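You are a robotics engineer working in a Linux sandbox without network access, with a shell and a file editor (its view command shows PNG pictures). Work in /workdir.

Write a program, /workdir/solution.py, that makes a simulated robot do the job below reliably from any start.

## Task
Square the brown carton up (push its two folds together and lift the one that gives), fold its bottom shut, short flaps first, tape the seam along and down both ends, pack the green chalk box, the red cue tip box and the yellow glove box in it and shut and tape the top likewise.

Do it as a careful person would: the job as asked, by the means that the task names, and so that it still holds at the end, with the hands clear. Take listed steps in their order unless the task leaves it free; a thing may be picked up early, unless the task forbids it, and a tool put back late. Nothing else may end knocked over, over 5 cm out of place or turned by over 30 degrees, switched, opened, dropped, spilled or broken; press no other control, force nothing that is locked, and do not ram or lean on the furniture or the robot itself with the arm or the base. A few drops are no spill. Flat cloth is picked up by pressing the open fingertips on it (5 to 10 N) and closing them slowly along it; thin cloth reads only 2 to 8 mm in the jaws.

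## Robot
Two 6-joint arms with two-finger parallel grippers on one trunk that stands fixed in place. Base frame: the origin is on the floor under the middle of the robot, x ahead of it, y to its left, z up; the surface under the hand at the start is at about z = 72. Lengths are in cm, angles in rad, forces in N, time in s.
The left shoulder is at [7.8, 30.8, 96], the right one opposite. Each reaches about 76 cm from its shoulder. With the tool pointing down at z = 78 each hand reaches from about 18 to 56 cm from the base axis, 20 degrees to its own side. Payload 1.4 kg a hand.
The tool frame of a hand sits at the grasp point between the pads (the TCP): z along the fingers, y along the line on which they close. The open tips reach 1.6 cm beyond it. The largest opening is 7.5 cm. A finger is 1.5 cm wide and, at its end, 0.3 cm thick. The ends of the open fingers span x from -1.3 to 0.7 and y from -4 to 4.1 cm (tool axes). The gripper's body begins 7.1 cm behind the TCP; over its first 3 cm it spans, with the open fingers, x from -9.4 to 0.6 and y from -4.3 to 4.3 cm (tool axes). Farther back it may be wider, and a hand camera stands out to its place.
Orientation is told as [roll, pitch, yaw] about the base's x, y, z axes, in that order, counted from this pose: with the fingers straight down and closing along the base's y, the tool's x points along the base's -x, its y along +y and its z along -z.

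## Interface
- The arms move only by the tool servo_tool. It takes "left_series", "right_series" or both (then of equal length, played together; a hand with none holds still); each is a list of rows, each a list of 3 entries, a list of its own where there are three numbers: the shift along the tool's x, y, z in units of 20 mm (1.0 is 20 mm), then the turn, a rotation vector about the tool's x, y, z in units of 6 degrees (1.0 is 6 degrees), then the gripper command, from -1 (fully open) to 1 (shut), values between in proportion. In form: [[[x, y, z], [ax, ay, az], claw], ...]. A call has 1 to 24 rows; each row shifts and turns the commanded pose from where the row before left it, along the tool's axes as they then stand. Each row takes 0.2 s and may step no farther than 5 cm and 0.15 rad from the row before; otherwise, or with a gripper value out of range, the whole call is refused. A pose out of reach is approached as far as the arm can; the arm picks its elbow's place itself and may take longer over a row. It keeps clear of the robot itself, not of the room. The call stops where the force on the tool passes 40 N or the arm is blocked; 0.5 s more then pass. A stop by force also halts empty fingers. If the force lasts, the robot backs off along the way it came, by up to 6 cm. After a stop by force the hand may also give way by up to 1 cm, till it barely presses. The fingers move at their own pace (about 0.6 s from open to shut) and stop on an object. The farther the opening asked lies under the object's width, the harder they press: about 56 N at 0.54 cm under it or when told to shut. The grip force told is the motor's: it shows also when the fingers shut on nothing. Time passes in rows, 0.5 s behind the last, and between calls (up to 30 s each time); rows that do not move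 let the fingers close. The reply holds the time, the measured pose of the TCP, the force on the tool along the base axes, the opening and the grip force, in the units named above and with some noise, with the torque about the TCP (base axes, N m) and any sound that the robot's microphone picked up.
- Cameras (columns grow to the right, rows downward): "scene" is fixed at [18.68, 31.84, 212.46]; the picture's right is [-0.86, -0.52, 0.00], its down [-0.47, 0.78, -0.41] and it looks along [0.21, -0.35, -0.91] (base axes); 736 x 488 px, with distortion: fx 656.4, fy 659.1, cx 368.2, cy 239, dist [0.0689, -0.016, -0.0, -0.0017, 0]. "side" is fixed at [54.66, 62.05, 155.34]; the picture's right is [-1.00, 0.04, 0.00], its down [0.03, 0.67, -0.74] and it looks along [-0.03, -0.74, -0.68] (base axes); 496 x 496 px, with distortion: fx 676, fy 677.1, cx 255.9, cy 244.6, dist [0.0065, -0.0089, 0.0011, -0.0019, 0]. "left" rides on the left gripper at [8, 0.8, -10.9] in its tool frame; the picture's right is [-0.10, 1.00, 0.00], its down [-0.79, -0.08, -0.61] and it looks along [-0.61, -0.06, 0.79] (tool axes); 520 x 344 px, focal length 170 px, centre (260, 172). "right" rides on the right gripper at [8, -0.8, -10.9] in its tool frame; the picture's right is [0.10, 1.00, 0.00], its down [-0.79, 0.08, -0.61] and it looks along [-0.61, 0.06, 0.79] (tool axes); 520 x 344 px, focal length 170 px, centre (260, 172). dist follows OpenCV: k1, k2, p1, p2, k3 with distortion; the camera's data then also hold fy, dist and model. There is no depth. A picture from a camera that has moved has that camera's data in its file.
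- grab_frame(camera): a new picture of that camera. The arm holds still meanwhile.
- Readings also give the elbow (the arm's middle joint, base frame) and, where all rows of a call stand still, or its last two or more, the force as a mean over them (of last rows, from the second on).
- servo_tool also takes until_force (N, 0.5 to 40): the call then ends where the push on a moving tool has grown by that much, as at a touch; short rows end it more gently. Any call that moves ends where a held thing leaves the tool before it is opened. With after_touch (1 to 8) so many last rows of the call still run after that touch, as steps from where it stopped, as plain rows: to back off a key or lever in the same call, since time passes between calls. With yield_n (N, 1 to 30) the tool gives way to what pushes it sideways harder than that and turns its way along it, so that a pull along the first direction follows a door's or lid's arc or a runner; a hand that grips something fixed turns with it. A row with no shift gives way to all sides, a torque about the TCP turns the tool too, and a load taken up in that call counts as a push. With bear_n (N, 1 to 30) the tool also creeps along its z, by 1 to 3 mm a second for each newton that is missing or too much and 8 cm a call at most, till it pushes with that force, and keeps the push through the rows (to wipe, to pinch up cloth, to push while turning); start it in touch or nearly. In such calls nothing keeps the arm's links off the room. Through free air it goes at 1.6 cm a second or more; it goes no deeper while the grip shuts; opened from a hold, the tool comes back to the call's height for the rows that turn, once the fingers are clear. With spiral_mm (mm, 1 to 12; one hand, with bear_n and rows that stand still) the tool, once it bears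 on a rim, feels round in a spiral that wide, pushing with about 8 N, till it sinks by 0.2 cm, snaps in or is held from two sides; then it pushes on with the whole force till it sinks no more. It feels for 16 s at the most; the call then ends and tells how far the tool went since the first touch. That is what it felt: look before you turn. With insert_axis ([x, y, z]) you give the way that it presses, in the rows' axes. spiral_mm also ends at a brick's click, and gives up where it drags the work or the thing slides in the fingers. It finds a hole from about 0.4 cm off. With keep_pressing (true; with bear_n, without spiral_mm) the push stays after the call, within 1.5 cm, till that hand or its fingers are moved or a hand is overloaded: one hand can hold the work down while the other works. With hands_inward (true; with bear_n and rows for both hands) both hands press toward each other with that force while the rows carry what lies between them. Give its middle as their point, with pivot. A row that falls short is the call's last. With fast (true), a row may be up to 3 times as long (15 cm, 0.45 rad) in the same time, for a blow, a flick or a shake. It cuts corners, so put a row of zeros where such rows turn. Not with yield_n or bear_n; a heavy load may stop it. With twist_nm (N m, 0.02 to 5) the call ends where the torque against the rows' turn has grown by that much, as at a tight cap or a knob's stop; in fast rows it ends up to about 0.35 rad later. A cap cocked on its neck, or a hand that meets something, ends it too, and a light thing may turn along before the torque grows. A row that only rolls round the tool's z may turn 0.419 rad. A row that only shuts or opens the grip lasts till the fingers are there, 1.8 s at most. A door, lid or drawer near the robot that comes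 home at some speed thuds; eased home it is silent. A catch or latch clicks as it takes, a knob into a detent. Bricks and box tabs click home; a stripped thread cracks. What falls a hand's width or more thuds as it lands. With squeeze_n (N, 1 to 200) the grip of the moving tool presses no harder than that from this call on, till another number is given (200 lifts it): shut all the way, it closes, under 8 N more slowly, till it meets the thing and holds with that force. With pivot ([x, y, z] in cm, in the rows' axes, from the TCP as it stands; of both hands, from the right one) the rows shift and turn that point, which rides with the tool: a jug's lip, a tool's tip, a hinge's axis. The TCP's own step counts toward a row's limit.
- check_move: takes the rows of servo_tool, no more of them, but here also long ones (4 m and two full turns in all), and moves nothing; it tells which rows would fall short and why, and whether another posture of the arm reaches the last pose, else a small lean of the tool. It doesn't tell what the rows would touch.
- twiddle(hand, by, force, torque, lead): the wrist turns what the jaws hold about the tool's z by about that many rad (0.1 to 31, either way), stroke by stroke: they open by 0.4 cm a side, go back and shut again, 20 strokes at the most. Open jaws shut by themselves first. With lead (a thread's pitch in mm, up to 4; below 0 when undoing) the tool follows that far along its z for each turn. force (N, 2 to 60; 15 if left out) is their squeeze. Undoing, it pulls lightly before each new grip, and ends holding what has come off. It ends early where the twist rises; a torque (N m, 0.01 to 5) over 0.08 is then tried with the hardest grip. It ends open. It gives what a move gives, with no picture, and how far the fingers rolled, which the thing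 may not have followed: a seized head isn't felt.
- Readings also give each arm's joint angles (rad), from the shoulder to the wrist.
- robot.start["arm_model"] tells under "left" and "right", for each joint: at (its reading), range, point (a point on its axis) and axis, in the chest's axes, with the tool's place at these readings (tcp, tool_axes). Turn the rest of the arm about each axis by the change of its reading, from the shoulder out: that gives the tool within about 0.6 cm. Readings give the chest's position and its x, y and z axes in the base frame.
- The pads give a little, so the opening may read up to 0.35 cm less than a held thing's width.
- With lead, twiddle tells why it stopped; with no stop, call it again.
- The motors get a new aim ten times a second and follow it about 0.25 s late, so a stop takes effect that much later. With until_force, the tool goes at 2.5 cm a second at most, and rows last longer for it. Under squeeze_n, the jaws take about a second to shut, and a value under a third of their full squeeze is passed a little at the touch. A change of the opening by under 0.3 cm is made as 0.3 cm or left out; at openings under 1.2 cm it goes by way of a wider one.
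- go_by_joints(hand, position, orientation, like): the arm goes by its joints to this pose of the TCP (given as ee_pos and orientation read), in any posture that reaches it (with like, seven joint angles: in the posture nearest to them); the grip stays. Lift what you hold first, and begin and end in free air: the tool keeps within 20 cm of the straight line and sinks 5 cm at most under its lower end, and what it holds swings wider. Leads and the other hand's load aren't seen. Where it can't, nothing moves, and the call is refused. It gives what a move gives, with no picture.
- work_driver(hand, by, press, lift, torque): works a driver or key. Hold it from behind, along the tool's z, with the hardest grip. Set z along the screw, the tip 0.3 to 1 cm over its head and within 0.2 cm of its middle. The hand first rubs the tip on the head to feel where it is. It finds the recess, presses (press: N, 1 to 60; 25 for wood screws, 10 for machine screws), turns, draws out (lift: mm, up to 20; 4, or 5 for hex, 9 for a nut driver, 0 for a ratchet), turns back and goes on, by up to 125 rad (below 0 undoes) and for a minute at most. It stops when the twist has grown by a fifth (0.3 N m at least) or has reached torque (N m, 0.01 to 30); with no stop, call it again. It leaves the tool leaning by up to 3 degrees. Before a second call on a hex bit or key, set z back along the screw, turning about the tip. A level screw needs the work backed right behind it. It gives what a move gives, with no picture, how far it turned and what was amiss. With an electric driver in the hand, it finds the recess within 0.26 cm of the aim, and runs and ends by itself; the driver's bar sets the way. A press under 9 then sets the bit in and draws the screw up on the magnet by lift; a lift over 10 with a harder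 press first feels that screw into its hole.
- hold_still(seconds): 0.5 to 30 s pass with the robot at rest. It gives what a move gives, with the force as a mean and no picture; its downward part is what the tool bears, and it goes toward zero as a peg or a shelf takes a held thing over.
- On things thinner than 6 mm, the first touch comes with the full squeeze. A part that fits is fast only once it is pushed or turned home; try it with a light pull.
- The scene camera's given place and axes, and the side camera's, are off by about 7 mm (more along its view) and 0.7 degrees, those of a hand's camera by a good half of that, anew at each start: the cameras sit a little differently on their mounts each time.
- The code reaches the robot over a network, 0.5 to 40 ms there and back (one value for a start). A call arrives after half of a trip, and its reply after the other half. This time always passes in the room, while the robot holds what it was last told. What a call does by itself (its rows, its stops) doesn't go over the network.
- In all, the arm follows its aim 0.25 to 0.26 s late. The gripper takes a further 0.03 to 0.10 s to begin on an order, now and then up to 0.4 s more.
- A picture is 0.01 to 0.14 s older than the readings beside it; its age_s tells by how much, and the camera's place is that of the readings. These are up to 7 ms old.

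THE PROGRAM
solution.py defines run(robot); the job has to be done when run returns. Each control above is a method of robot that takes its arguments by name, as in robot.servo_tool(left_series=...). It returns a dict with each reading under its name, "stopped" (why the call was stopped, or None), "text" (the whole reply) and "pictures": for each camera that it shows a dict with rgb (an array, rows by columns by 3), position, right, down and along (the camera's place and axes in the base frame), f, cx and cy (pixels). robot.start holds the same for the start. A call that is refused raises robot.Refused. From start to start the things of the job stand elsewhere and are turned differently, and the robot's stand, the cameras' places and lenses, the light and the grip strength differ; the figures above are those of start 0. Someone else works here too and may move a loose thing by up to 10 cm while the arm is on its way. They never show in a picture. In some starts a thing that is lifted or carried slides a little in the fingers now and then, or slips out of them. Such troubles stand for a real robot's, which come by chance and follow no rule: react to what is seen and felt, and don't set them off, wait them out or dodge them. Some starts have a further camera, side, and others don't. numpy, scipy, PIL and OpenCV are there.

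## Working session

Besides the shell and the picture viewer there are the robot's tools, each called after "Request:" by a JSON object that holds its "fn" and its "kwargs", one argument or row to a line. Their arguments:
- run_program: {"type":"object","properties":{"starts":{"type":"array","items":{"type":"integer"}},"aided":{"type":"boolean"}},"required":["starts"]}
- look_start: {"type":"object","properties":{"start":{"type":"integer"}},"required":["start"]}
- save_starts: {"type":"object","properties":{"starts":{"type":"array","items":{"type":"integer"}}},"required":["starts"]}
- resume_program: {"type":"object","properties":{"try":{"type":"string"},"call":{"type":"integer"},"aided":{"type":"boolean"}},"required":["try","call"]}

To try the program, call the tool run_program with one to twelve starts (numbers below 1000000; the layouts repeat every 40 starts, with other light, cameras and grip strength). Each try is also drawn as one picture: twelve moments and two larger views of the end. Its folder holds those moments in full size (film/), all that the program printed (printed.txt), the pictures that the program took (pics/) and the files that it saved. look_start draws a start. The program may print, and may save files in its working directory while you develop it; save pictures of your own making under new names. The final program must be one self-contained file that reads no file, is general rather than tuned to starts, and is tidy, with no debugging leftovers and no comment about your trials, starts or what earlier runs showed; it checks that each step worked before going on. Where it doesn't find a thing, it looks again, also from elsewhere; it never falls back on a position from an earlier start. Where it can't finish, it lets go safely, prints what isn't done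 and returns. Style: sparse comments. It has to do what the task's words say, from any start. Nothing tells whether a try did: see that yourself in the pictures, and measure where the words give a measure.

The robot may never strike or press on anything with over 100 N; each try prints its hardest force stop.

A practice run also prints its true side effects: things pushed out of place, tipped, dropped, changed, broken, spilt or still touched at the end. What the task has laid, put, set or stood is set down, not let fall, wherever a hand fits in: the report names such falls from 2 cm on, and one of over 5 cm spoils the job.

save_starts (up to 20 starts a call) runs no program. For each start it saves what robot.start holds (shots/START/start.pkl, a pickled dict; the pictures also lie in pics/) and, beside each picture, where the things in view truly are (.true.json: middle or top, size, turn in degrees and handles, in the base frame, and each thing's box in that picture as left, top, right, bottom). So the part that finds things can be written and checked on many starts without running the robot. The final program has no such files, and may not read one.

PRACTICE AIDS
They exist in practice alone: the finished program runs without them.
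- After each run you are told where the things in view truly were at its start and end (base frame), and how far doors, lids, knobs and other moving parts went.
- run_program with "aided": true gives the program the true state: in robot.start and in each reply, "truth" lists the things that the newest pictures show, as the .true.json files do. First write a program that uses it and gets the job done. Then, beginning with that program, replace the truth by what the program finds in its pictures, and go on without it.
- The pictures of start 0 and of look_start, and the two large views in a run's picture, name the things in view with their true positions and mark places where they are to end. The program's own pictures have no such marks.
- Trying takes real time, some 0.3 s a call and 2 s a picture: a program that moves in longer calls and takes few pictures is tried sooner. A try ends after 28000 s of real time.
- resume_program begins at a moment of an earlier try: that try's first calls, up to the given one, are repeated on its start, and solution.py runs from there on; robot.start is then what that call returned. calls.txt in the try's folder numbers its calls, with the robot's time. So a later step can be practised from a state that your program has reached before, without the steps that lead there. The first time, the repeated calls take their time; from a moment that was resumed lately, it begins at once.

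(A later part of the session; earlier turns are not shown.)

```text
truly, at the end (base frame, cm): brown carton middle [35.6, 5.5, 77.2], turned -1.0 degrees; green chalk box middle [43.4, 18.4, 73.4], turned 31.0 degrees; brown carton inside top [35.5, -2.2, 72.8], turned -1.0 degrees; red cue tip box middle [66.0, 6.2, 73.5], turned 132.0 degrees; yellow glove box middle [68.4, -12.5, 73.7], turned 127.0 degrees; brown carton front top flap middle [35.6, 5.4, 86.1], turned to 0.9 degrees (shut 90.0, open 0.0); brown carton left top flap middle [27.6, -2.1, 84.0], turned to 57.7 degrees (shut 90.0, open 0.0); brown carton back top flap middle [35.6, -9.9, 86.1], turned to 0.5 degrees (shut 90.0, open 0.0); brown carton right top flap middle [46.8, -2.4, 85.7], turned to -0.8 degrees (shut 90.0, open 0.0); brown carton front bottom flap middle [35.5, 1.6, 72.2], turned to 90.0 degrees (shut 90.0, open 0.0); brown carton right wall middle [46.8, -2.4, 77.2], turned to 88.9 degrees (shut 90.0, open 0.0); brown carton left wall middle [24.4, -2.1, 77.2], turned to 88.9 degrees (shut 90.0, open 0.0); brown carton right bottom flap middle [43.0, -2.4, 72.5], turned to 89.7 degrees (shut 90.0, open 0.0); brown carton left bottom flap middle [28.2, -2.1, 72.5], turned to 89.7 degrees (shut 90.0, open 0.0); brown carton back wall middle [35.6, -9.9, 77.2], turned to 91.1 degrees (shut 90.0, open 0.0); brown carton back bottom flap middle [35.7, -6.1, 72.2], turned to 90.0 degrees (shut 90.0, open 0.0)
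truly, parts that move: brown carton back top flap turns from 90 (shut) to 0 (open) degrees: 0 at the start, -5.3 to 1.6 on the way, 0.5 at the end; brown carton front top flap turns from 90 (shut) to 0 (open) degrees: 0 at the start, -0.1 to 2.8 on the way, 0.9 at the end; brown carton left top flap turns from 90 (shut) to 0 (open) degrees: 0 at the start, 0 to 120.6 on the way, 57.7 at the end; brown carton back wall turns from 90 (shut) to 0 (open) degrees: 178 at the start, 45 to 178 on the way, 91.1 at the end; brown carton left bottom flap turns from 90 (shut) to 0 (open) degrees: 0 at the start, 0 to 149.1 on the way, 89.7 at the end; brown carton left wall turns from 90 (shut) to 0 (open) degrees: 2 at the start, 2 to 135 on the way, 88.9 at the end; brown carton front bottom flap turns from 90 (shut) to 0 (open) degrees: 0 at the start, -0.6 to 90.3 on the way, 90 at the end; brown carton back bottom flap turns from 90 (shut) to 0 (open) degrees: 0 at the start, 0 to 90.2 on the way, 90 at the end
Trouble: stopped in row 16 (left hand): the arm was blocked (hand on something outside); the commanded pose is now the measured one
Trouble: the green box has not gone in
Trouble: the green box has not gone in
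Trouble: the green box has not gone in
Trouble: the green box has not gone in
Trouble: the green box has not gone in
Trouble: left hand out of reach, approached as far as the arm can: row 1 (row 1: the arm would meet the other arm; short by 1.9 cm and 0.035 rad)
Trouble: the green box has not gone in
Trouble: the green box has not gone in
Trouble: the green box has not gone in
Trouble: stopped in row 6 (right hand): the arm was blocked (hand on something outside); the commanded pose is now the measured one
Trouble: stopped in row 6 (right hand): the arm was blocked (hand on something outside); the commanded pose is now the measured one
STOPPED packing the green box : stopped in row 6 (right hand): the arm was blocked (hand on something outside); the commanded pose is now the measured one t1670

start 134: the program ran to its end; ended at 708 s after 420 calls; force stops 0; side effects: none; picture: runs/113_start134/film.png
truly, at the start (base frame, cm): brown carton middle [37.5, -13.4, 72.2], turned -143.0 degrees; green chalk box middle [41.9, 12.6, 73.4], turned 80.0 degrees; brown carton inside top [34.8, -9.8, 79.8], turned -143.0 degrees; red cue tip box middle [59.5, -14.0, 73.5], turned -167.0 degrees; yellow glove box middle [53.7, 6.5, 73.7], turned 69.0 degrees; brown carton left bottom flap middle [35.2, -4.5, 72.8], turned to 0.0 degrees (shut 90.0, open 0.0); brown carton front bottom flap middle [32.2, -6.3, 72.2], turned to 0.0 degrees (shut 90.0, open 0.0); brown carton back wall middle [25.6, -22.4, 73.1], turned to 178.0 degrees (shut 90.0, open 0.0); brown carton back top flap middle [31.0, -29.5, 73.1], turned to 0.0 degrees (shut 90.0, open 0.0); brown carton front top flap middle [42.9, -20.4, 72.2], turned to 0.0 degrees (shut 90.0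, open 0.0); brown carton left wall middle [40.3, -11.2, 72.8], turned to 2.0 degrees (shut 90.0, open 0.0); brown carton left top flap middle [45.5, -18.0, 72.8], turned to 0.0 degrees (shut 90.0, open 0.0); brown carton back bottom flap middle [20.2, -15.4, 73.1], turned to 0.0 degrees (shut 90.0, open 0.0); carton leaflet middle [43.7, -42.6, 85.3], turned -143.0 degrees; brown carton right bottom flap middle [17.7, -17.8, 72.4], turned to -0.0 degrees (shut 90.0, open 0.0); red tape gun middle [5.7, -36.5, 74.9], turned -60.0 degrees
truly, at the end (base frame, cm): brown carton middle [38.4, -12.0, 84.6], turned -35.0 degrees; green chalk box middle [44.7, 19.5, 73.4], turned 172.0 degrees; brown carton inside top [42.7, -5.7, 89.1], turned -35.0 degrees; red cue tip box middle [62.1, -12.7, 73.5], turned -169.0 degrees; yellow glove box middle [64.7, -2.7, 73.7], turned 70.0 degrees; brown carton front bottom flap middle [40.1, -9.6, 92.1], turned to 52.2 degrees (shut 90.0, open 0.0); brown carton left bottom flap middle [36.9, -1.8, 89.1], turned to 94.0 degrees (shut 90.0, open 0.0); brown carton left wall middle [33.8, 0.5, 84.6], turned to 87.4 degrees (shut 90.0, open 0.0); brown carton back bottom flap middle [45.9, -2.3, 92.0], turned to 52.4 degrees (shut 90.0, open 0.0); brown carton right bottom flap middle [49.2, -10.0, 89.0], turned to 95.0 degrees (shut 90.0, open 0.0); brown carton back wall middle [47.7, 0.2, 84.6], turned to 92.6 degrees (shut 90.0, open 0.0); brown carton right wall middle [52.2, -12.3, 84.6], turned to 87.4 degrees (shut 90.0, open 0.0); brown carton left top flap middle [33.9, 0.4, 76.2], turned to 1.2 degrees (shut 90.0, open 0.0); brown carton front top flap middle [38.4, -12.0, 75.8], turned to 1.1 degrees (shut 90.0, open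 0.0); carton leaflet middle [43.7, -42.6, 85.3], turned -143.0 degrees; brown carton back top flap middle [47.6, 0.1, 75.8], turned to 1.8 degrees (shut 90.0, open 0.0)
truly, parts that move: brown carton left bottom flap turns from 90 (shut) to 0 (open) degrees: 0 at the start, -1.5 to 156.6 on the way, 94 at the end; brown carton front bottom flap turns from 90 (shut) to 0 (open) degrees: 0 at the start, -2.2 to 90.4 on the way, 52.2 at the end; brown carton back wall turns from 90 (shut) to 0 (open) degrees: 178 at the start, 45 to 178 on the way, 92.6 at the end; brown carton back top flap turns from 90 (shut) to 0 (open) degrees: 0 at the start, 0 to 12.9 on the way, 1.8 at the end; brown carton front top flap turns from 90 (shut) to 0 (open) degrees: 0 at the start, -1.4 to 8.1 on the way, 1.1 at the end; brown carton left wall turns from 90 (shut) to 0 (open) degrees: 2 at the start, 2 to 135 on the way, 87.4 at the end; brown carton left top flap turns from 90 (shut) to 0 (open) degrees: 0 at the start, 0 to 1.3 on the way, 1.2 at the end; brown carton back bottom flap turns from 90 (shut) to 0 (open) degrees: 0 at the start, -1.1 to 90.4 on the way, 52.4 at the end
Trouble: the tape gun is not to be seen
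Trouble: the tape gun is not to be seen
Trouble: the tape gun is not to be seen
Trouble: the tape gun is not to be seen
Trouble: the tape gun is not to be seen
Trouble: the tape gun is not to be seen
Trouble: the tape gun is not to be seen
STOPPED taping its bottom : the tape gun is not to be seen t703

start 135: the program ran to its end; ended at 1479 s after 804 calls; force stops 0; side effects: none; picture: runs/113_start135/film.png
truly, at the start (base frame, cm): brown carton middle [33.0, -19.6, 72.2], turned -162.0 degrees; green chalk box middle [43.5, 7.2, 73.4], turned -164.0 degrees; brown carton inside top [31.6, -15.4, 79.8], turned -162.0 degrees; red cue tip box middle [66.3, -3.0, 73.5], turned 131.0 degrees; yellow glove box middle [51.8, -5.7, 73.7], turned 8.0 degrees; brown carton left wall middle [36.3, -18.5, 72.8], turned to 2.0 degrees (shut 90.0, open 0.0); brown carton left top flap middle [39.0, -26.5, 72.8], turned to 0.0 degrees (shut 90.0, open 0.0); brown carton front top flap middle [35.8, -28.0, 72.2], turned to 0.0 degrees (shut 90.0, open 0.0); brown carton back wall middle [18.8, -24.3, 73.1], turned to 178.0 degrees (shut 90.0, open 0.0); brown carton back top flap middle [21.6, -32.8, 73.1], turned to 0.0 degrees (shut 90.0, open 0.0); brown carton left bottom flap middle [33.6, -10.4, 72.8], turned to 0.0 degrees (shut 90.0, open 0.0); brown carton front bottom flap middle [30.2, -11.2, 72.2], turned to 0.0 degrees (shut 90.0, open 0.0); brown carton back bottom flap middle [16.0, -15.9, 73.1], turned to 0.0 degrees (shut 90.0, open 0.0); red tape gun middle [19.1, -46.4, 74.9], turned -40.0 degrees; carton leaflet middle [56.5, -49.7, 85.3], turned -133.0 degrees
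truly, at the end (base frame, cm): brown carton middle [35.9, -11.6, 77.2], turned 133.0 degrees; green chalk box middle [44.7, -5.0, 74.0], turned 135.0 degrees; brown carton inside top [41.5, -6.4, 72.8], turned 133.0 degrees; red cue tip box middle [40.4, -9.5, 74.1], turned -45.0 degrees; yellow glove box middle [41.1, -6.1, 77.2], turned 45.0 degrees; brown carton right top flap middle [36.3, -0.7, 81.8], turned to 92.1 degrees (shut 90.0, open 0.0); brown carton front top flap middle [38.7, -9.0, 82.3], turned to 90.4 degrees (shut 90.0, open 0.0); brown carton right wall middle [33.6, 2.0, 77.2], turned to 87.4 degrees (shut 90.0, open 0.0); brown carton left top flap middle [46.3, -11.6, 81.6], turned to 94.1 degrees (shut 90.0, open 0.0); brown carton back top flap middle [43.9, -3.2, 82.3], turned to 89.6 degrees (shut 90.0, open 0.0); red tape gun middle [20.7, -45.7, 74.9], turned -54.0 degrees; brown carton left wall middle [49.0, -14.2, 77.2], turned to 87.4 degrees (shut 90.0, open 0.0); brown carton back wall middle [46.7, -0.6, 77.2], turned to 92.6 degrees (shut 90.0, open 0.0); carton leaflet middle [56.7, -49.9, 85.3], turned -134.0 degrees; brown carton front bottom flap middle [38.7, -9.0, 72.2], turned to 90.0 degrees (shut 90.0, open 0.0); brown carton left bottom flap middle [46.3, -11.6, 72.5], turned to 89.7 degrees (shut 90.0, open 0.0)
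truly, parts that move: brown carton left wall turns from 90 (shut) to 0 (open) degrees: 2 at the start, 2 to 135 on the way, 87.4 at the end; brown carton left top flap turns from 90 (shut) to 0 (open) degrees: 0 at the start, 0 to 157.1 on the way, 94.1 at the end; brown carton front top flap turns from 90 (shut) to 0 (open) degrees: 0 at the start, -0.1 to 90.4 on the way, 90.4 at the end; brown carton back wall turns from 90 (shut) to 0 (open) degrees: 178 at the start, 45 to 178 on the way, 92.6 at the end; brown carton back top flap turns from 90 (shut) to 0 (open) degrees: 0 at the start, 0 to 90.4 on the way, 89.6 at the end; brown carton left bottom flap turns from 90 (shut) to 0 (open) degrees: 0 at the start, -1.7 to 152.9 on the way, 89.7 at the end; brown carton front bottom flap turns from 90 (shut) to 0 (open) degrees: 0 at the start, -4.7 to 90.4 on the way, 90 at the end; brown carton back bottom flap turns from 90 (shut) to 0 (open) degrees: 0 at the start, -1.1 to 90.4 on the way, 90 at the end
Trouble: the folds do not give
END t1479

start 136: the program ran to its end; ended at 1611 s after 907 calls; force stops 0; side effects: none; picture: runs/113_start136/film.png
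truly, at the start (base frame, cm): brown carton middle [43.7, -22.2, 72.2], turned -166.0 degrees; green chalk box middle [60.1, 5.7, 73.4], turned 137.0 degrees; brown carton inside top [42.7, -17.9, 79.8], turned -166.0 degrees; red cue tip box middle [55.8, -2.8, 73.5], turned -72.0 degrees; yellow glove box middle [44.1, 0.2, 73.7], turned 39.0 degrees; brown carton back bottom flap middle [27.1, -17.2, 73.1], turned to 0.0 degrees (shut 90.0, open 0.0); brown carton back wall middle [29.2, -25.8, 73.1], turned to 178.0 degrees (shut 90.0, open 0.0); brown carton right bottom flap middle [23.8, -18.4, 72.4], turned to -0.0 degrees (shut 90.0, open 0.0); brown carton back top flap middle [31.3, -34.5, 73.1], turned to 0.0 degrees (shut 90.0, open 0.0); brown carton front bottom flap middle [41.6, -13.6, 72.2], turned to 0.0 degrees (shut 90.0, open 0.0); brown carton left bottom flap middle [45.1, -13.1, 72.8], turned to 0.0 degrees (shut 90.0, open 0.0); brown carton left wall middle [47.2, -21.4, 72.8], turned to 2.0 degrees (shut 90.0, open 0.0); brown carton front top flap middle [45.9, -30.9, 72.2], turned to 0.0 degrees (shut 90.0, open 0.0); brown carton left top flap middle [49.2, -29.6, 72.8], turned to 0.0 degrees (shut 90.0, open 0.0); red tape gun middle [14.8, -44.2, 74.9], turned -40.0 degrees
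truly, at the end (base frame, cm): brown carton middle [38.1, -11.5, 77.2], turned 138.0 degrees; green chalk box middle [46.6, -4.6, 74.0], turned 145.0 degrees; brown carton inside top [43.3, -5.8, 72.8], turned 138.0 degrees; red cue tip box middle [43.4, -9.8, 74.2], turned -40.0 degrees; yellow glove box middle [42.9, -5.4, 77.1], turned 55.0 degrees; brown carton right top flap middle [37.7, -0.5, 81.9], turned to 90.0 degrees (shut 90.0, open 0.0); brown carton right wall middle [34.8, 1.9, 77.2], turned to 87.8 degrees (shut 90.0, open 0.0); brown carton front top flap middle [40.7, -8.6, 82.3], turned to 90.3 degrees (shut 90.0, open 0.0); brown carton back top flap middle [45.5, -2.5, 82.3], turned to 90.3 degrees (shut 90.0, open 0.0); brown carton left top flap middle [48.5, -10.6, 81.9], turned to 90.0 degrees (shut 90.0, open 0.0); red tape gun middle [15.5, -44.6, 74.9], turned -47.0 degrees; brown carton back wall middle [48.0, 0.3, 77.2], turned to 92.2 degrees (shut 90.0, open 0.0); brown carton right bottom flap middle [37.7, -0.5, 72.7], turned to 91.4 degrees (shut 90.0, open 0.0); brown carton left wall middle [51.4, -13.1, 77.2], turned to 87.8 degrees (shut 90.0, open 0.0); brown carton front bottom flap middle [40.7, -8.6, 72.2], turned to 90.0 degrees (shut 90.0, open 0.0); brown carton back bottom flap middle [45.5, -2.5, 72.2], turned to 90.0 degrees (shut 90.0, open 0.0)
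truly, parts that move: brown carton back bottom flap turns from 90 (shut) to 0 (open) degrees: 0 at the start, -0.6 to 90.4 on the way, 90 at the end; brown carton back wall turns from 90 (shut) to 0 (open) degrees: 178 at the start, 45 to 178 on the way, 92.2 at the end; brown carton right bottom flap turns from 90 (shut) to 0 (open) degrees: -0 at the start, -0 to 158.3 on the way, 91.4 at the end; brown carton back top flap turns from 90 (shut) to 0 (open) degrees: 0 at the start, -9.8 to 90.3 on the way, 90.3 at the end; brown carton front bottom flap turns from 90 (shut) to 0 (open) degrees: 0 at the start, -0.5 to 90 on the way, 90 at the end; brown carton left bottom flap turns from 90 (shut) to 0 (open) degrees: 0 at the start, -1.3 to 158.5 on the way, 89.7 at the end; brown carton left wall turns from 90 (shut) to 0 (open) degrees: 2 at the start, 2 to 135 on the way, 87.8 at the end; brown carton front top flap turns from 90 (shut) to 0 (open) degrees: 0 at the start, -11.1 to 90.3 on the way, 90.3 at the end
Trouble: a flap does not go down
Trouble: stopped in row 7 (right hand): the held thing left the tool; the commanded pose is now the measured one
END t1610

start 137: the program ran to its end; ended at 1546 s after 810 calls; force stops 1, the hardest at 41 N; side effects: none; picture: runs/113_start137/film.png
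truly, at the start (base frame, cm): brown carton middle [37.5, -12.5, 72.2], turned -155.0 degrees; green chalk box middle [45.1, 15.3, 73.4], turned -106.0 degrees; brown carton inside top [35.6, -8.4, 79.8], turned -155.0 degrees; red cue tip box middle [63.5, 4.7, 73.5], turned -38.0 degrees; yellow glove box middle [55.9, -3.1, 73.7], turned 106.0 degrees; brown carton left wall middle [40.7, -11.0, 72.8], turned to 2.0 degrees (shut 90.0, open 0.0); brown carton front top flap middle [41.3, -20.5, 72.2], turned to 0.0 degrees (shut 90.0, open 0.0); brown carton left top flap middle [44.3, -18.7, 72.8], turned to 0.0 degrees (shut 90.0, open 0.0); brown carton back wall middle [23.9, -18.8, 73.1], turned to 178.0 degrees (shut 90.0, open 0.0); brown carton back top flap middle [27.7, -26.9, 73.1], turned to 0.0 degrees (shut 90.0, open 0.0); brown carton front bottom flap middle [33.8, -4.4, 72.2], turned to 0.0 degrees (shut 90.0, open 0.0); brown carton left bottom flap middle [37.1, -3.3, 72.8], turned to 0.0 degrees (shut 90.0, open 0.0); brown carton back bottom flap middle [20.2, -10.8, 73.1], turned to 0.0 degrees (shut 90.0, open 0.0); brown carton right bottom flap middle [17.2, -12.6, 72.4], turned to -0.0 degrees (shut 90.0, open 0.0); red tape gun middle [19.0, -38.1, 74.9], turned -36.0 degrees; carton leaflet middle [52.6, -44.4, 85.3], turned -133.0 degrees
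truly, at the end (base frame, cm): brown carton middle [33.5, -4.4, 77.2], turned -31.0 degrees; green chalk box middle [34.4, -9.9, 74.1], turned 153.0 degrees; brown carton inside top [29.5, -10.9, 72.8], turned -31.0 degrees; red cue tip box middle [31.1, -15.4, 74.2], turned -28.0 degrees; yellow glove box middle [29.2, -12.1, 77.1], turned 58.0 degrees; brown carton right top flap middle [36.0, -15.0, 81.9], turned to 89.9 degrees (shut 90.0, open 0.0); brown carton back top flap middle [28.0, -14.5, 82.3], turned to 90.2 degrees (shut 90.0, open 0.0); brown carton back wall middle [26.0, -17.8, 77.3], turned to 92.2 degrees (shut 90.0, open 0.0); brown carton right wall middle [39.3, -16.9, 77.2], turned to 87.8 degrees (shut 90.0, open 0.0); red tape gun middle [18.6, -37.4, 74.9], turned -40.0 degrees; brown carton front top flap middle [31.5, -7.6, 82.3], turned to 90.2 degrees (shut 90.0, open 0.0); carton leaflet middle [53.7, -44.2, 85.3], turned -133.0 degrees; brown carton left top flap middle [23.5, -7.2, 81.8], turned to 91.5 degrees (shut 90.0, open 0.0); brown carton right bottom flap middle [36.0, -15.0, 72.6], turned to 89.7 degrees (shut 90.0, open 0.0); brown carton back bottom flap middle [28.0, -14.5, 72.2], turned to 89.9 degrees (shut 90.0, open 0.0); brown carton left wall middle [20.1, -5.3, 77.3], turned to 87.8 degrees (shut 90.0, open 0.0)
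truly, parts that move: brown carton left wall turns from 90 (shut) to 0 (open) degrees: 2 at the start, 2 to 135 on the way, 87.8 at the end; brown carton front top flap turns from 90 (shut) to 0 (open) degrees: 0 at the start, 0 to 90.3 on the way, 90.2 at the end; brown carton left top flap turns from 90 (shut) to 0 (open) degrees: 0 at the start, -2.1 to 154.7 on the way, 91.5 at the end; brown carton back wall turns from 90 (shut) to 0 (open) degrees: 178 at the start, 45 to 178 on the way, 92.2 at the end; brown carton back top flap turns from 90 (shut) to 0 (open) degrees: 0 at the start, -1.6 to 90.4 on the way, 90.2 at the end; brown carton front bottom flap turns from 90 (shut) to 0 (open) degrees: 0 at the start, -1 to 90.4 on the way, 89.9 at the end; brown carton left bottom flap turns from 90 (shut) to 0 (open) degrees: 0 at the start, 0 to 156.2 on the way, 89.8 at the end; brown carton back bottom flap turns from 90 (shut) to 0 (open) degrees: 0 at the start, -1.9 to 90.4 on the way, 89.9 at the end
Trouble: the folds do not give
Trouble: stopped in row 12 (left hand): the force on the tool passed its limit at 41 N (the readings are from after the stop); the commanded pose is now the measured one
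END t1546

start 138: the program ran to its end; ended at 1501 s after 805 calls; force stops 0; side effects: none; picture: runs/113_start138/film.png
truly, at the start (base frame, cm): green chalk box middle [55.6, 15.7, 73.4], turned -153.0 degrees; brown carton inside top [39.8, -4.7, 79.8], turned -125.0 degrees; red cue tip box middle [60.4, 3.9, 73.5], turned 172.0 degrees; yellow glove box middle [72.4, -11.6, 73.7], turned 124.0 degrees; brown carton back wall middle [34.8, -19.5, 73.1], turned to 178.0 degrees (shut 90.0, open 0.0); brown carton back bottom flap middle [27.5, -14.4, 73.1], turned to 0.0 degrees (shut 90.0, open 0.0); brown carton back top flap middle [42.0, -24.7, 73.1], turned to 0.0 degrees (shut 90.0, open 0.0); brown carton left bottom flap middle [38.6, 0.5, 72.8], turned to 0.0 degrees (shut 90.0, open 0.0); brown carton front bottom flap middle [36.2, -2.2, 72.2], turned to 0.0 degrees (shut 90.0, open 0.0); brown carton left wall middle [45.5, -4.4, 72.8], turned to 2.0 degrees (shut 90.0, open 0.0); brown carton front top flap middle [50.7, -12.5, 72.2], turned to 0.0 degrees (shut 90.0, open 0.0); brown carton left top flap middle [52.4, -9.4, 72.8], turned to 0.0 degrees (shut 90.0, open 0.0); red tape gun middle [30.4, -40.3, 74.9], turned -64.0 degrees
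truly, at the end (base frame, cm): brown carton middle [45.2, 0.2, 77.2], turned -42.0 degrees; green chalk box middle [43.9, -4.9, 74.0], turned 142.0 degrees; brown carton inside top [40.1, -5.5, 72.8], turned -42.0 degrees; red cue tip box middle [40.6, -10.4, 74.2], turned 139.0 degrees; yellow glove box middle [40.1, -5.8, 77.1], turned -132.0 degrees; brown carton left top flap middle [34.8, -0.7, 81.9], turned to 90.3 degrees (shut 90.0, open 0.0); red tape gun middle [31.0, -40.2, 74.9], turned -63.0 degrees; brown carton back top flap middle [37.9, -8.7, 82.3], turned to 90.3 degrees (shut 90.0, open 0.0); brown carton left wall middle [31.9, 1.8, 77.2], turned to 87.9 degrees (shut 90.0, open 0.0); brown carton front top flap middle [42.6, -2.6, 82.3], turned to 90.3 degrees (shut 90.0, open 0.0); brown carton back wall middle [35.3, -11.6, 77.2], turned to 92.1 degrees (shut 90.0, open 0.0); brown carton right top flap middle [45.7, -10.7, 81.9], turned to 90.0 degrees (shut 90.0, open 0.0); brown carton right wall middle [48.6, -13.1, 77.2], turned to 87.9 degrees (shut 90.0, open 0.0); brown carton left bottom flap middle [34.8, -0.7, 72.5], turned to 89.7 degrees (shut 90.0, open 0.0); brown carton back bottom flap middle [37.9, -8.7, 72.2], turned to 90.0 degrees (shut 90.0, open 0.0); brown carton front bottom flap middle [42.6, -2.6, 72.2], turned to 90.0 degrees (shut 90.0, open 0.0)
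truly, parts that move: brown carton back wall turns from 90 (shut) to 0 (open) degrees: 178 at the start, 45 to 178 on the way, 92.1 at the end; brown carton back bottom flap turns from 90 (shut) to 0 (open) degrees: 0 at the start, -0.6 to 90.4 on the way, 90 at the end; brown carton back top flap turns from 90 (shut) to 0 (open) degrees: 0 at the start, -0.9 to 90.3 on the way, 90.3 at the end; brown carton left bottom flap turns from 90 (shut) to 0 (open) degrees: 0 at the start, 0 to 153.5 on the way, 89.7 at the end; brown carton front bottom flap turns from 90 (shut) to 0 (open) degrees: 0 at the start, -1.1 to 90.4 on the way, 90 at the end; brown carton left wall turns from 90 (shut) to 0 (open) degrees: 2 at the start, 2 to 135 on the way, 87.9 at the end; brown carton front top flap turns from 90 (shut) to 0 (open) degrees: 0 at the start, 0 to 90.3 on the way, 90.3 at the end; brown carton left top flap turns from 90 (shut) to 0 (open) degrees: 0 at the start, -0.4 to 155.8 on the way, 90.3 at the end
Trouble: the folds do not give
Trouble: the arms have no room for it
END t1500

start 139: the program ran to its end; ended at 1334 s after 750 calls; force stops 0; side effects: none; picture: runs/113_start139/film.png
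truly, at the start (base frame, cm): brown carton middle [41.2, -9.9, 72.2], turned -129.0 degrees; green chalk box middle [41.0, 13.1, 73.4], turned -118.0 degrees; brown carton inside top [37.7, -7.1, 79.8], turned -129.0 degrees; red cue tip box middle [55.1, 8.0, 73.5], turned -158.0 degrees; yellow glove box middle [61.6, -0.1, 73.7], turned 37.0 degrees; brown carton back top flap middle [38.8, -27.1, 73.1], turned to 0.0 degrees (shut 90.0, open 0.0); brown carton back wall middle [31.8, -21.6, 73.1], turned to 178.0 degrees (shut 90.0, open 0.0); brown carton front top flap middle [48.1, -15.4, 72.2], turned to 0.0 degrees (shut 90.0, open 0.0); brown carton back bottom flap middle [24.9, -16.0, 73.1], turned to 0.0 degrees (shut 90.0, open 0.0); carton leaflet middle [55.8, -34.2, 85.3], turned -126.0 degrees; brown carton left top flap middle [50.0, -12.4, 72.8], turned to 0.0 degrees (shut 90.0, open 0.0); brown carton left wall middle [43.4, -7.1, 72.8], turned to 2.0 degrees (shut 90.0, open 0.0); brown carton front bottom flap middle [34.3, -4.3, 72.2], turned to 0.0 degrees (shut 90.0, open 0.0); brown carton left bottom flap middle [36.8, -1.8, 72.8], turned to 0.0 degrees (shut 90.0, open 0.0); red tape gun middle [13.7, -40.5, 74.9], turned -53.0 degrees
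truly, at the end (base frame, cm): brown carton middle [36.7, -5.8, 77.2], turned 141.0 degrees; green chalk box middle [45.1, 1.5, 74.0], turned -31.0 degrees; brown carton inside top [41.5, 0.2, 72.8], turned 141.0 degrees; red cue tip box middle [41.8, -3.7, 74.2], turned 145.0 degrees; yellow glove box middle [40.9, -0.4, 77.2], turned -124.0 degrees; brown carton right top flap middle [35.6, 5.1, 81.7], turned to 94.0 degrees (shut 90.0, open 0.0); brown carton back top flap middle [43.5, 3.6, 82.3], turned to 90.4 degrees (shut 90.0, open 0.0); brown carton right wall middle [32.6, 7.4, 77.2], turned to 87.9 degrees (shut 90.0, open 0.0); brown carton back wall middle [45.9, 6.5, 77.2], turned to 92.1 degrees (shut 90.0, open 0.0); brown carton front top flap middle [39.1, -2.8, 82.3], turned to 90.3 degrees (shut 90.0, open 0.0); red tape gun middle [13.4, -40.5, 74.9], turned -55.0 degrees; brown carton left top flap middle [47.0, -4.3, 81.8], turned to 91.0 degrees (shut 90.0, open 0.0); carton leaflet middle [56.6, -35.3, 85.3], turned -129.0 degrees; brown carton back bottom flap middle [43.5, 3.6, 72.2], turned to 90.0 degrees (shut 90.0, open 0.0); brown carton front bottom flap middle [39.1, -2.8, 72.2], turned to 90.0 degrees (shut 90.0, open 0.0); brown carton left wall middle [50.1, -6.6, 77.2], turned to 87.9 degrees (shut 90.0, open 0.0)
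truly, parts that move: brown carton back top flap turns from 90 (shut) to 0 (open) degrees: 0 at the start, 0 to 90.4 on the way, 90.4 at the end; brown carton back wall turns from 90 (shut) to 0 (open) degrees: 178 at the start, 45 to 178 on the way, 92.1 at the end; brown carton front top flap turns from 90 (shut) to 0 (open) degrees: 0 at the start, -0.8 to 90.4 on the way, 90.3 at the end; brown carton back bottom flap turns from 90 (shut) to 0 (open) degrees: 0 at the start, -1 to 90.4 on the way, 90 at the end; brown carton left top flap turns from 90 (shut) to 0 (open) degrees: 0 at the start, 0 to 144.1 on the way, 91 at the end; brown carton left wall turns from 90 (shut) to 0 (open) degrees: 2 at the start, 2 to 135 on the way, 87.9 at the end; brown carton front bottom flap turns from 90 (shut) to 0 (open) degrees: 0 at the start, -1.4 to 90.3 on the way, 90 at the end; brown carton left bottom flap turns from 90 (shut) to 0 (open) degrees: 0 at the start, -1.5 to 156.1 on the way, 89.7 at the end
END t1334

start 140: the program ran to its end; ended at 1249 s after 664 calls; force stops 0; side effects: none; picture: runs/113_start140/film.png
truly, at the start (base frame, cm): brown carton middle [46.3, -10.2, 72.2], turned -137.0 degrees; green chalk box middle [42.4, 17.4, 73.4], turned 162.0 degrees; brown carton inside top [43.3, -6.9, 79.8], turned -137.0 degrees; red cue tip box middle [57.1, 14.2, 73.5], turned 115.0 degrees; yellow glove box middle [62.9, 0.1, 73.7], turned -20.0 degrees; brown carton back wall middle [35.4, -20.5, 73.1], turned to 178.0 degrees (shut 90.0, open 0.0); brown carton back bottom flap middle [29.3, -14.0, 73.1], turned to 0.0 degrees (shut 90.0, open 0.0); brown carton front bottom flap middle [40.2, -3.7, 72.2],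 turned to 0.0 degrees (shut 90.0, open 0.0); brown carton left wall middle [48.9, -7.8, 72.8], turned to 2.0 degrees (shut 90.0, open 0.0); brown carton left bottom flap middle [43.0, -1.6, 72.8], turned to 0.0 degrees (shut 90.0, open 0.0); brown carton back top flap middle [41.5, -26.9, 73.1], turned to 0.0 degrees (shut 90.0, open 0.0); brown carton front top flap middle [52.4, -16.6, 72.2], turned to 0.0 degrees (shut 90.0, open 0.0); brown carton left top flap middle [54.7, -13.9, 72.8], turned to 0.0 degrees (shut 90.0, open 0.0); carton leaflet middle [65.3, -29.5, 85.3], turned -142.0 degrees; red tape gun middle [11.9, -34.1, 74.9], turned -51.0 degrees
truly, at the end (base frame, cm): brown carton middle [27.5, -15.7, 77.3], turned 174.0 degrees; green chalk box middle [29.9, -5.6, 74.0], turned 178.0 degrees; brown carton inside top [28.3, -8.1, 72.8], turned 174.0 degrees; red cue tip box middle [30.0, -12.3, 74.2], turned 177.0 degrees; yellow glove box middle [27.2, -8.8, 77.2], turned -98.0 degrees; brown carton front top flap middle [27.9, -11.9, 82.3], turned to 90.2 degrees (shut 90.0, open 0.0); brown carton left top flap middle [35.3, -8.9, 81.9], turned to 89.9 degrees (shut 90.0, open 0.0); red tape gun middle [13.9, -34.1, 74.9], turned -53.0 degrees; brown carton back top flap middle [28.1, -4.2, 82.3], turned to 90.1 degrees (shut 90.0, open 0.0); brown carton right top flap middle [20.7, -7.1, 81.8], turned to 92.6 degrees (shut 90.0, open 0.0); brown carton back wall middle [28.5, -0.4, 77.2], turned to 92.2 degrees (shut 90.0, open 0.0); brown carton left wall middle [39.1, -9.2, 77.2], turned to 87.8 degrees (shut 90.0, open 0.0); brown carton front bottom flap middle [27.9, -11.9, 72.2], turned to 90.2 degrees (shut 90.0, open 0.0); brown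 carton left bottom flap middle [35.3, -8.9, 72.6], turned to 89.9 degrees (shut 90.0, open 0.0); brown carton right wall middle [16.9, -6.9, 77.2], turned to 87.8 degrees (shut 90.0, open 0.0); carton leaflet middle [65.3, -29.5, 85.3], turned -142.0 degrees
truly, parts that move: brown carton back wall turns from 90 (shut) to 0 (open) degrees: 178 at the start, 45 to 178 on the way, 92.2 at the end; brown carton back bottom flap turns from 90 (shut) to 0 (open) degrees: 0 at the start, -0.4 to 90.5 on the way, 89.9 at the end; brown carton front bottom flap turns from 90 (shut) to 0 (open) degrees: 0 at the start, 0 to 90.3 on the way, 90.2 at the end; brown carton left wall turns from 90 (shut) to 0 (open) degrees: 2 at the start, 2 to 135 on the way, 87.8 at the end; brown carton left bottom flap turns from 90 (shut) to 0 (open) degrees: 0 at the start, -1.1 to 156.5 on the way, 89.9 at the end; brown carton back top flap turns from 90 (shut) to 0 (open) degrees: 0 at the start, 0 to 90.3 on the way, 90.1 at the end; brown carton front top flap turns from 90 (shut) to 0 (open) degrees: 0 at the start, -1.7 to 90.3 on the way, 90.2 at the end; brown carton left top flap turns from 90 (shut) to 0 (open) degrees: 0 at the start, 0 to 144.1 on the way, 89.9 at the end
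END t1249

start 141: the program ran to its end; ended at 1213 s after 667 calls; force stops 0; side effects: none; picture: runs/113_start141/film.png
truly, at the start (base frame, cm): brown carton middle [50.2, -11.1, 72.2], turned -124.0 degrees; green chalk box middle [56.6, 16.3, 73.4], turned 26.0 degrees; brown carton inside top [46.5, -8.6, 79.8], turned -124.0 degrees; red cue tip box middle [61.1, 6.6, 73.5], turned 34.0 degrees; yellow glove box middle [72.7, -0.4, 73.7], turned 77.0 degrees; brown carton back bottom flap middle [34.4, -18.5, 73.1], turned to 0.0 degrees (shut 90.0, open 0.0); brown carton back wall middle [41.7, -23.5, 73.1], turned to 178.0 degrees (shut 90.0, open 0.0); brown carton back top flap middle [49.1, -28.5, 73.1], turned to 0.0 degrees (shut 90.0, open 0.0); brown carton front bottom flap middle [42.8, -6.1, 72.2], turned to 0.0 degrees (shut 90.0, open 0.0); brown carton left bottom flap middle [45.1, -3.4, 72.8], turned to 0.0 degrees (shut 90.0, open 0.0); brown carton left wall middle [52.1, -8.2, 72.8], turned to 2.0 degrees (shut 90.0, open 0.0); brown carton front top flap middle [57.5, -16.1, 72.2], turned to 0.0 degrees (shut 90.0, open 0.0); red tape gun middle [17.9, -35.7, 74.9], turned -41.0 degrees; brown carton left top flap middle [59.2, -13.0, 72.8], turned to 0.0 degrees (shut 90.0, open 0.0); carton leaflet middle [72.6, -27.1, 85.3], turned -139.0 degrees
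truly, at the end (base frame, cm): brown carton middle [46.7, 0.2, 77.2], turned -40.0 degrees; green chalk box middle [45.5, -4.9, 74.0], turned -36.0 degrees; brown carton inside top [41.8, -5.7, 72.8], turned -40.0 degrees; red cue tip box middle [42.3, -10.2, 74.2], turned -40.0 degrees; yellow glove box middle [41.7, -5.3, 77.1], turned 50.0 degrees; brown carton left top flap middle [36.4, -1.0, 81.7], turned to 92.8 degrees (shut 90.0, open 0.0); red tape gun middle [18.3, -35.2, 74.9], turned -48.0 degrees; brown carton back top flap middle [39.7, -9.0, 82.3], turned to 90.3 degrees (shut 90.0, open 0.0); brown carton front top flap middle [44.3, -2.7, 82.3], turned to 90.3 degrees (shut 90.0, open 0.0); brown carton left wall middle [33.4, 1.3, 77.2], turned to 87.9 degrees (shut 90.0, open 0.0); brown carton back wall middle [37.3, -11.9, 77.2], turned to 92.1 degrees (shut 90.0, open 0.0); brown carton right top flap middle [47.6, -10.7, 81.9], turned to 90.1 degrees (shut 90.0, open 0.0); brown carton right wall middle [50.6, -13.0, 77.2], turned to 87.9 degrees (shut 90.0, open 0.0); brown carton left bottom flap middle [36.4, -1.0, 72.7], turned to 91.4 degrees (shut 90.0, open 0.0); brown carton back bottom flap middle [39.7, -9.0, 72.2], turned to 90.0 degrees (shut 90.0, open 0.0); brown carton front bottom flap middle [44.3, -2.7, 72.2], turned to 90.0 degrees (shut 90.0, open 0.0)
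truly, parts that move: brown carton back bottom flap turns from 90 (shut) to 0 (open) degrees: 0 at the start, -1.8 to 90.3 on the way, 90 at the end; brown carton back wall turns from 90 (shut) to 0 (open) degrees: 178 at the start, 45 to 178 on the way, 92.1 at the end; brown carton back top flap turns from 90 (shut) to 0 (open) degrees: 0 at the start, -1.3 to 90.4 on the way, 90.3 at the end; brown carton front bottom flap turns from 90 (shut) to 0 (open) degrees: 0 at the start, -1.1 to 90.4 on the way, 90 at the end; brown carton left bottom flap turns from 90 (shut) to 0 (open) degrees: 0 at the start, 0 to 157.7 on the way, 91.4 at the end; brown carton left wall turns from 90 (shut) to 0 (open) degrees: 2 at the start, 2 to 135 on the way, 87.9 at the end; brown carton front top flap turns from 90 (shut) to 0 (open) degrees: 0 at the start, 0 to 90.3 on the way, 90.3 at the end; brown carton left top flap turns from 90 (shut) to 0 (open) degrees: 0 at the start, -0.4 to 156 on the way, 92.8 at the end
END t1212
```

```bash
cd /workdir
for s in 132 133; do awk '/STEP 6/{f=1} f' runs/113_start$s/trace.txt | grep -v "ACT\|done" | sed 's/; the commanded.*//' | cut -c1-165 | grep -B9 -A3 -m1 "TROUBLE" ; echo; done; grep -c . runs/113_start132/trace.txt; grep -n "see carton" runs/113_start132/trace.txt | awk -F'err' '{print $1 $2}' | awk '/z5.2/' | cut -c1-150 | sed -n '1,14p'
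```

```text
 447   848   see carton off0.3 [36.9 -10.8 -212.8 1.4 0.0 0.0 -0.0 -0.0] err [0.1 -0.2 0.2 -0.7 0.5 0.0 -1.0 -1.1] z5.2 tilt90 f0.91/1.1 cpu0.4
 451   859 STEP 7 packing the red box
 457   868   see red box off1.1 [55.8 1.5 -6.0] err [-0.0 0.4 0.0] z1.5 tilt0 f0.80/1.9 f0.80/2.0 cpu0.4
 457   868  plan picking left room0.7 cpu0.0
 463   880   see red box off0.6 [56.4 1.4 -5.5] err [0.6 0.3 0.5] z1.5 tilt0 f0.88/1.1 cpu0.3
 463   880  plan picking left room0.3 cpu0.0
 467   888  plan lowering left room1.5 cpu0.0
 471   892   see carton off0.8 [36.8 -10.3 -214.3 2.4 -0.0 0.0 -0.0 -0.0] err [0.4 -0.0 -1.3 -0.0 0.3 0.0 -1.0 -1.1] z5.2 tilt90 f0.66/1.2 cpu0.4
 471   892  plan lowering left room0.7 cpu0.0
 474   899  TROUBLE the red box has not gone in @ act:1861 < act:2720 < perform:2174 < perform:2722 < act:2597
 489   925   see carton off1.2 [37.3 -10.9 -212.5 1.6 0.0 0.0 -0.0 -0.0] err [0.1 -0.2 0.5 -0.5 -5.9 0.0 -1.0 -1.1] z5.2 tilt90 f0.87/3.0 cpu0.3
 494   932   see red box off0.5 [55.9 1.3 -5.7] err [-0.1 0.2 0.3] z1.5 tilt0 f0.84/1.8 f0.83/2.0 cpu0.4
 494   932  plan picking left room0.7 cpu0.0

 439   839 STEP 6 packing the green box
 444   845   see green box off0.4 [44.1 18.7 23.0] err [-0.4 0.4 -0.0] z1.4 tilt0 f0.72/2.5 f0.59/2.7 cpu0.4
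 444   845  plan picking left room1.9 cpu0.0
 449   855   see green box off0.4 [44.5 18.5 22.6] err [0.0 0.2 -0.4] z1.4 tilt0 f0.71/0.7 cpu0.3
 452   862  plan lowering left room1.5 cpu0.0
 456   867   see carton off0.4 [36.9 -4.7 159.3 0.3 -0.0 0.0 0.0 -0.0] err [-0.2 0.1 0.3 -0.2 -0.7 0.0 -0.9 -1.4] z5.2 tilt90 f0.86/1.3 cpu0.4
 457   871      ! [('stopped', 'stopped in row 16 (left hand): the arm was blocked (hand on something outside)
 457   871  TROUBLE stopped in row 16 (left hand): the arm was blocked (hand on something outside)
 474   896   see carton off0.6 [37.3 -4.6 158.4 -0.2 0.0 0.0 0.0 -0.0] err [0.2 0.2 -0.6 -0.7 -14.2 1.3 -0.9 -1.4] z5.2 tilt90 f0.88/3.0 cpu0.3
 479   901   see green box off0.6 [44.2 18.7 24.4] err [-0.3 0.3 0.4] z1.4 tilt0 f0.82/1.8 f0.66/1.9 cpu0.4
 479   901  plan picking left room1.9 cpu0.0

322
120: 407   780   see carton off1.0 [42.7 -7.8 -210.9 1.6 -0.0 0.0 0.0 -0.0]  [0.1 -0.1 0.1 -1.2 -0.2 0.0 -1.0 -1.1] z5.2 tilt90 f0.98/3.0 cpu0.4
126: 418   799   see carton off0.2 [42.7 -7.8 -210.5 2.2 -0.0 0.0 -0.0 -0.0]  [0.2 -0.1 0.5 -0.6 -0.2 0.0 -1.0 -1.1] z5.2 tilt90 f0.97/2.1 cpu0.4
129: 430   820   see carton off1.0 [36.7 -10.6 -212.5 1.0 -0.0 0.0 -0.0 -0.0]  [-0.1 -0.0 0.5 -1.1 0.5 0.0 -1.0 -1.1] z5.2 tilt90 f0.96/3.0 cpu0.4
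136: 447   848   see carton off0.3 [36.9 -10.8 -212.8 1.4 0.0 0.0 -0.0 -0.0]  [0.1 -0.2 0.2 -0.7 0.5 0.0 -1.0 -1.1] z5.2 tilt90 f0.91/1.1 cpu0.4
147: 471   892   see carton off0.8 [36.8 -10.3 -214.3 2.4 -0.0 0.0 -0.0 -0.0]  [0.4 -0.0 -1.3 -0.0 0.3 0.0 -1.0 -1.1] z5.2 tilt90 f0.66/1.2 cpu0.4
151: 489   925   see carton off1.2 [37.3 -10.9 -212.5 1.6 0.0 0.0 -0.0 -0.0]  [0.1 -0.2 0.5 -0.5 -5.9 0.0 -1.0 -1.1] z5.2 tilt90 f0.87/3.0 cpu0.3
159: 507   951   see carton None [37.3 -10.9 -212.5 1.6 0.0 0.0 -0.0 -0.0]  [0.1 -0.2 0.5 -0.5 -5.9 0.0 -1.0 -1.1] z5.2 tilt90 f0.62/0.4 cpu0.4
160: 513   963   see carton off0.1 [37.3 -10.9 -212.4 1.3 0.0 0.0 0.0 -0.0]  [0.1 -0.2 0.6 -0.8 -5.9 0.0 -1.0 -1.1] z5.2 tilt90 f0.84/2.3 cpu0.3
165: 532   999   see carton off0.7 [36.6 -11.0 -212.5 1.6 0.0 -0.0 0.0 -0.0]  [0.1 -0.2 0.5 -1.0 -17.3 1.3 -1.0 -1.1] z5.2 tilt90 f0.85/2.9 cpu0.3
178: 568  1050   see carton None [36.6 -11.0 -212.5 1.6 0.0 -0.0 0.0 -0.0]  [0.1 -0.2 0.5 -1.0 -17.3 1.3 -1.0 -1.1] z5.2 tilt90 f0.84/0.3 cpu0.4
179: 574  1061   see carton off0.2 [36.6 -11.1 -213.1 2.8 0.0 -0.0 0.0 -0.0]  [0.1 -0.2 -0.1 0.2 -17.3 1.3 -1.0 -1.1] z5.2 tilt90 f0.82/2.4 cpu0.3
183: 593  1096   see carton off1.3 [35.5 -11.0 -212.1 2.4 0.1 0.0 0.0 -0.1]  [0.1 -0.0 -0.1 -0.0 -67.8 0.8 -0.5 -1.2] z5.2 tilt90 f0.88/3.0 cpu0.3
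190: 611  1127   see carton None [35.5 -11.0 -212.1 2.4 0.1 0.0 0.0 -0.1]  [0.1 -0.0 -0.1 -0.0 -67.8 0.8 -0.5 -1.2] z5.2 tilt90 f0.61/0.4 cpu0.4
191: 617  1139   see carton off0.2 [35.5 -11.2 -212.0 2.6 0.1 0.0 0.0 -0.1]  [0.1 -0.2 -0.0 0.2 -67.8 0.8 -0.5 -1.2] z5.2 tilt90 f0.85/2.4 cpu0.3
```

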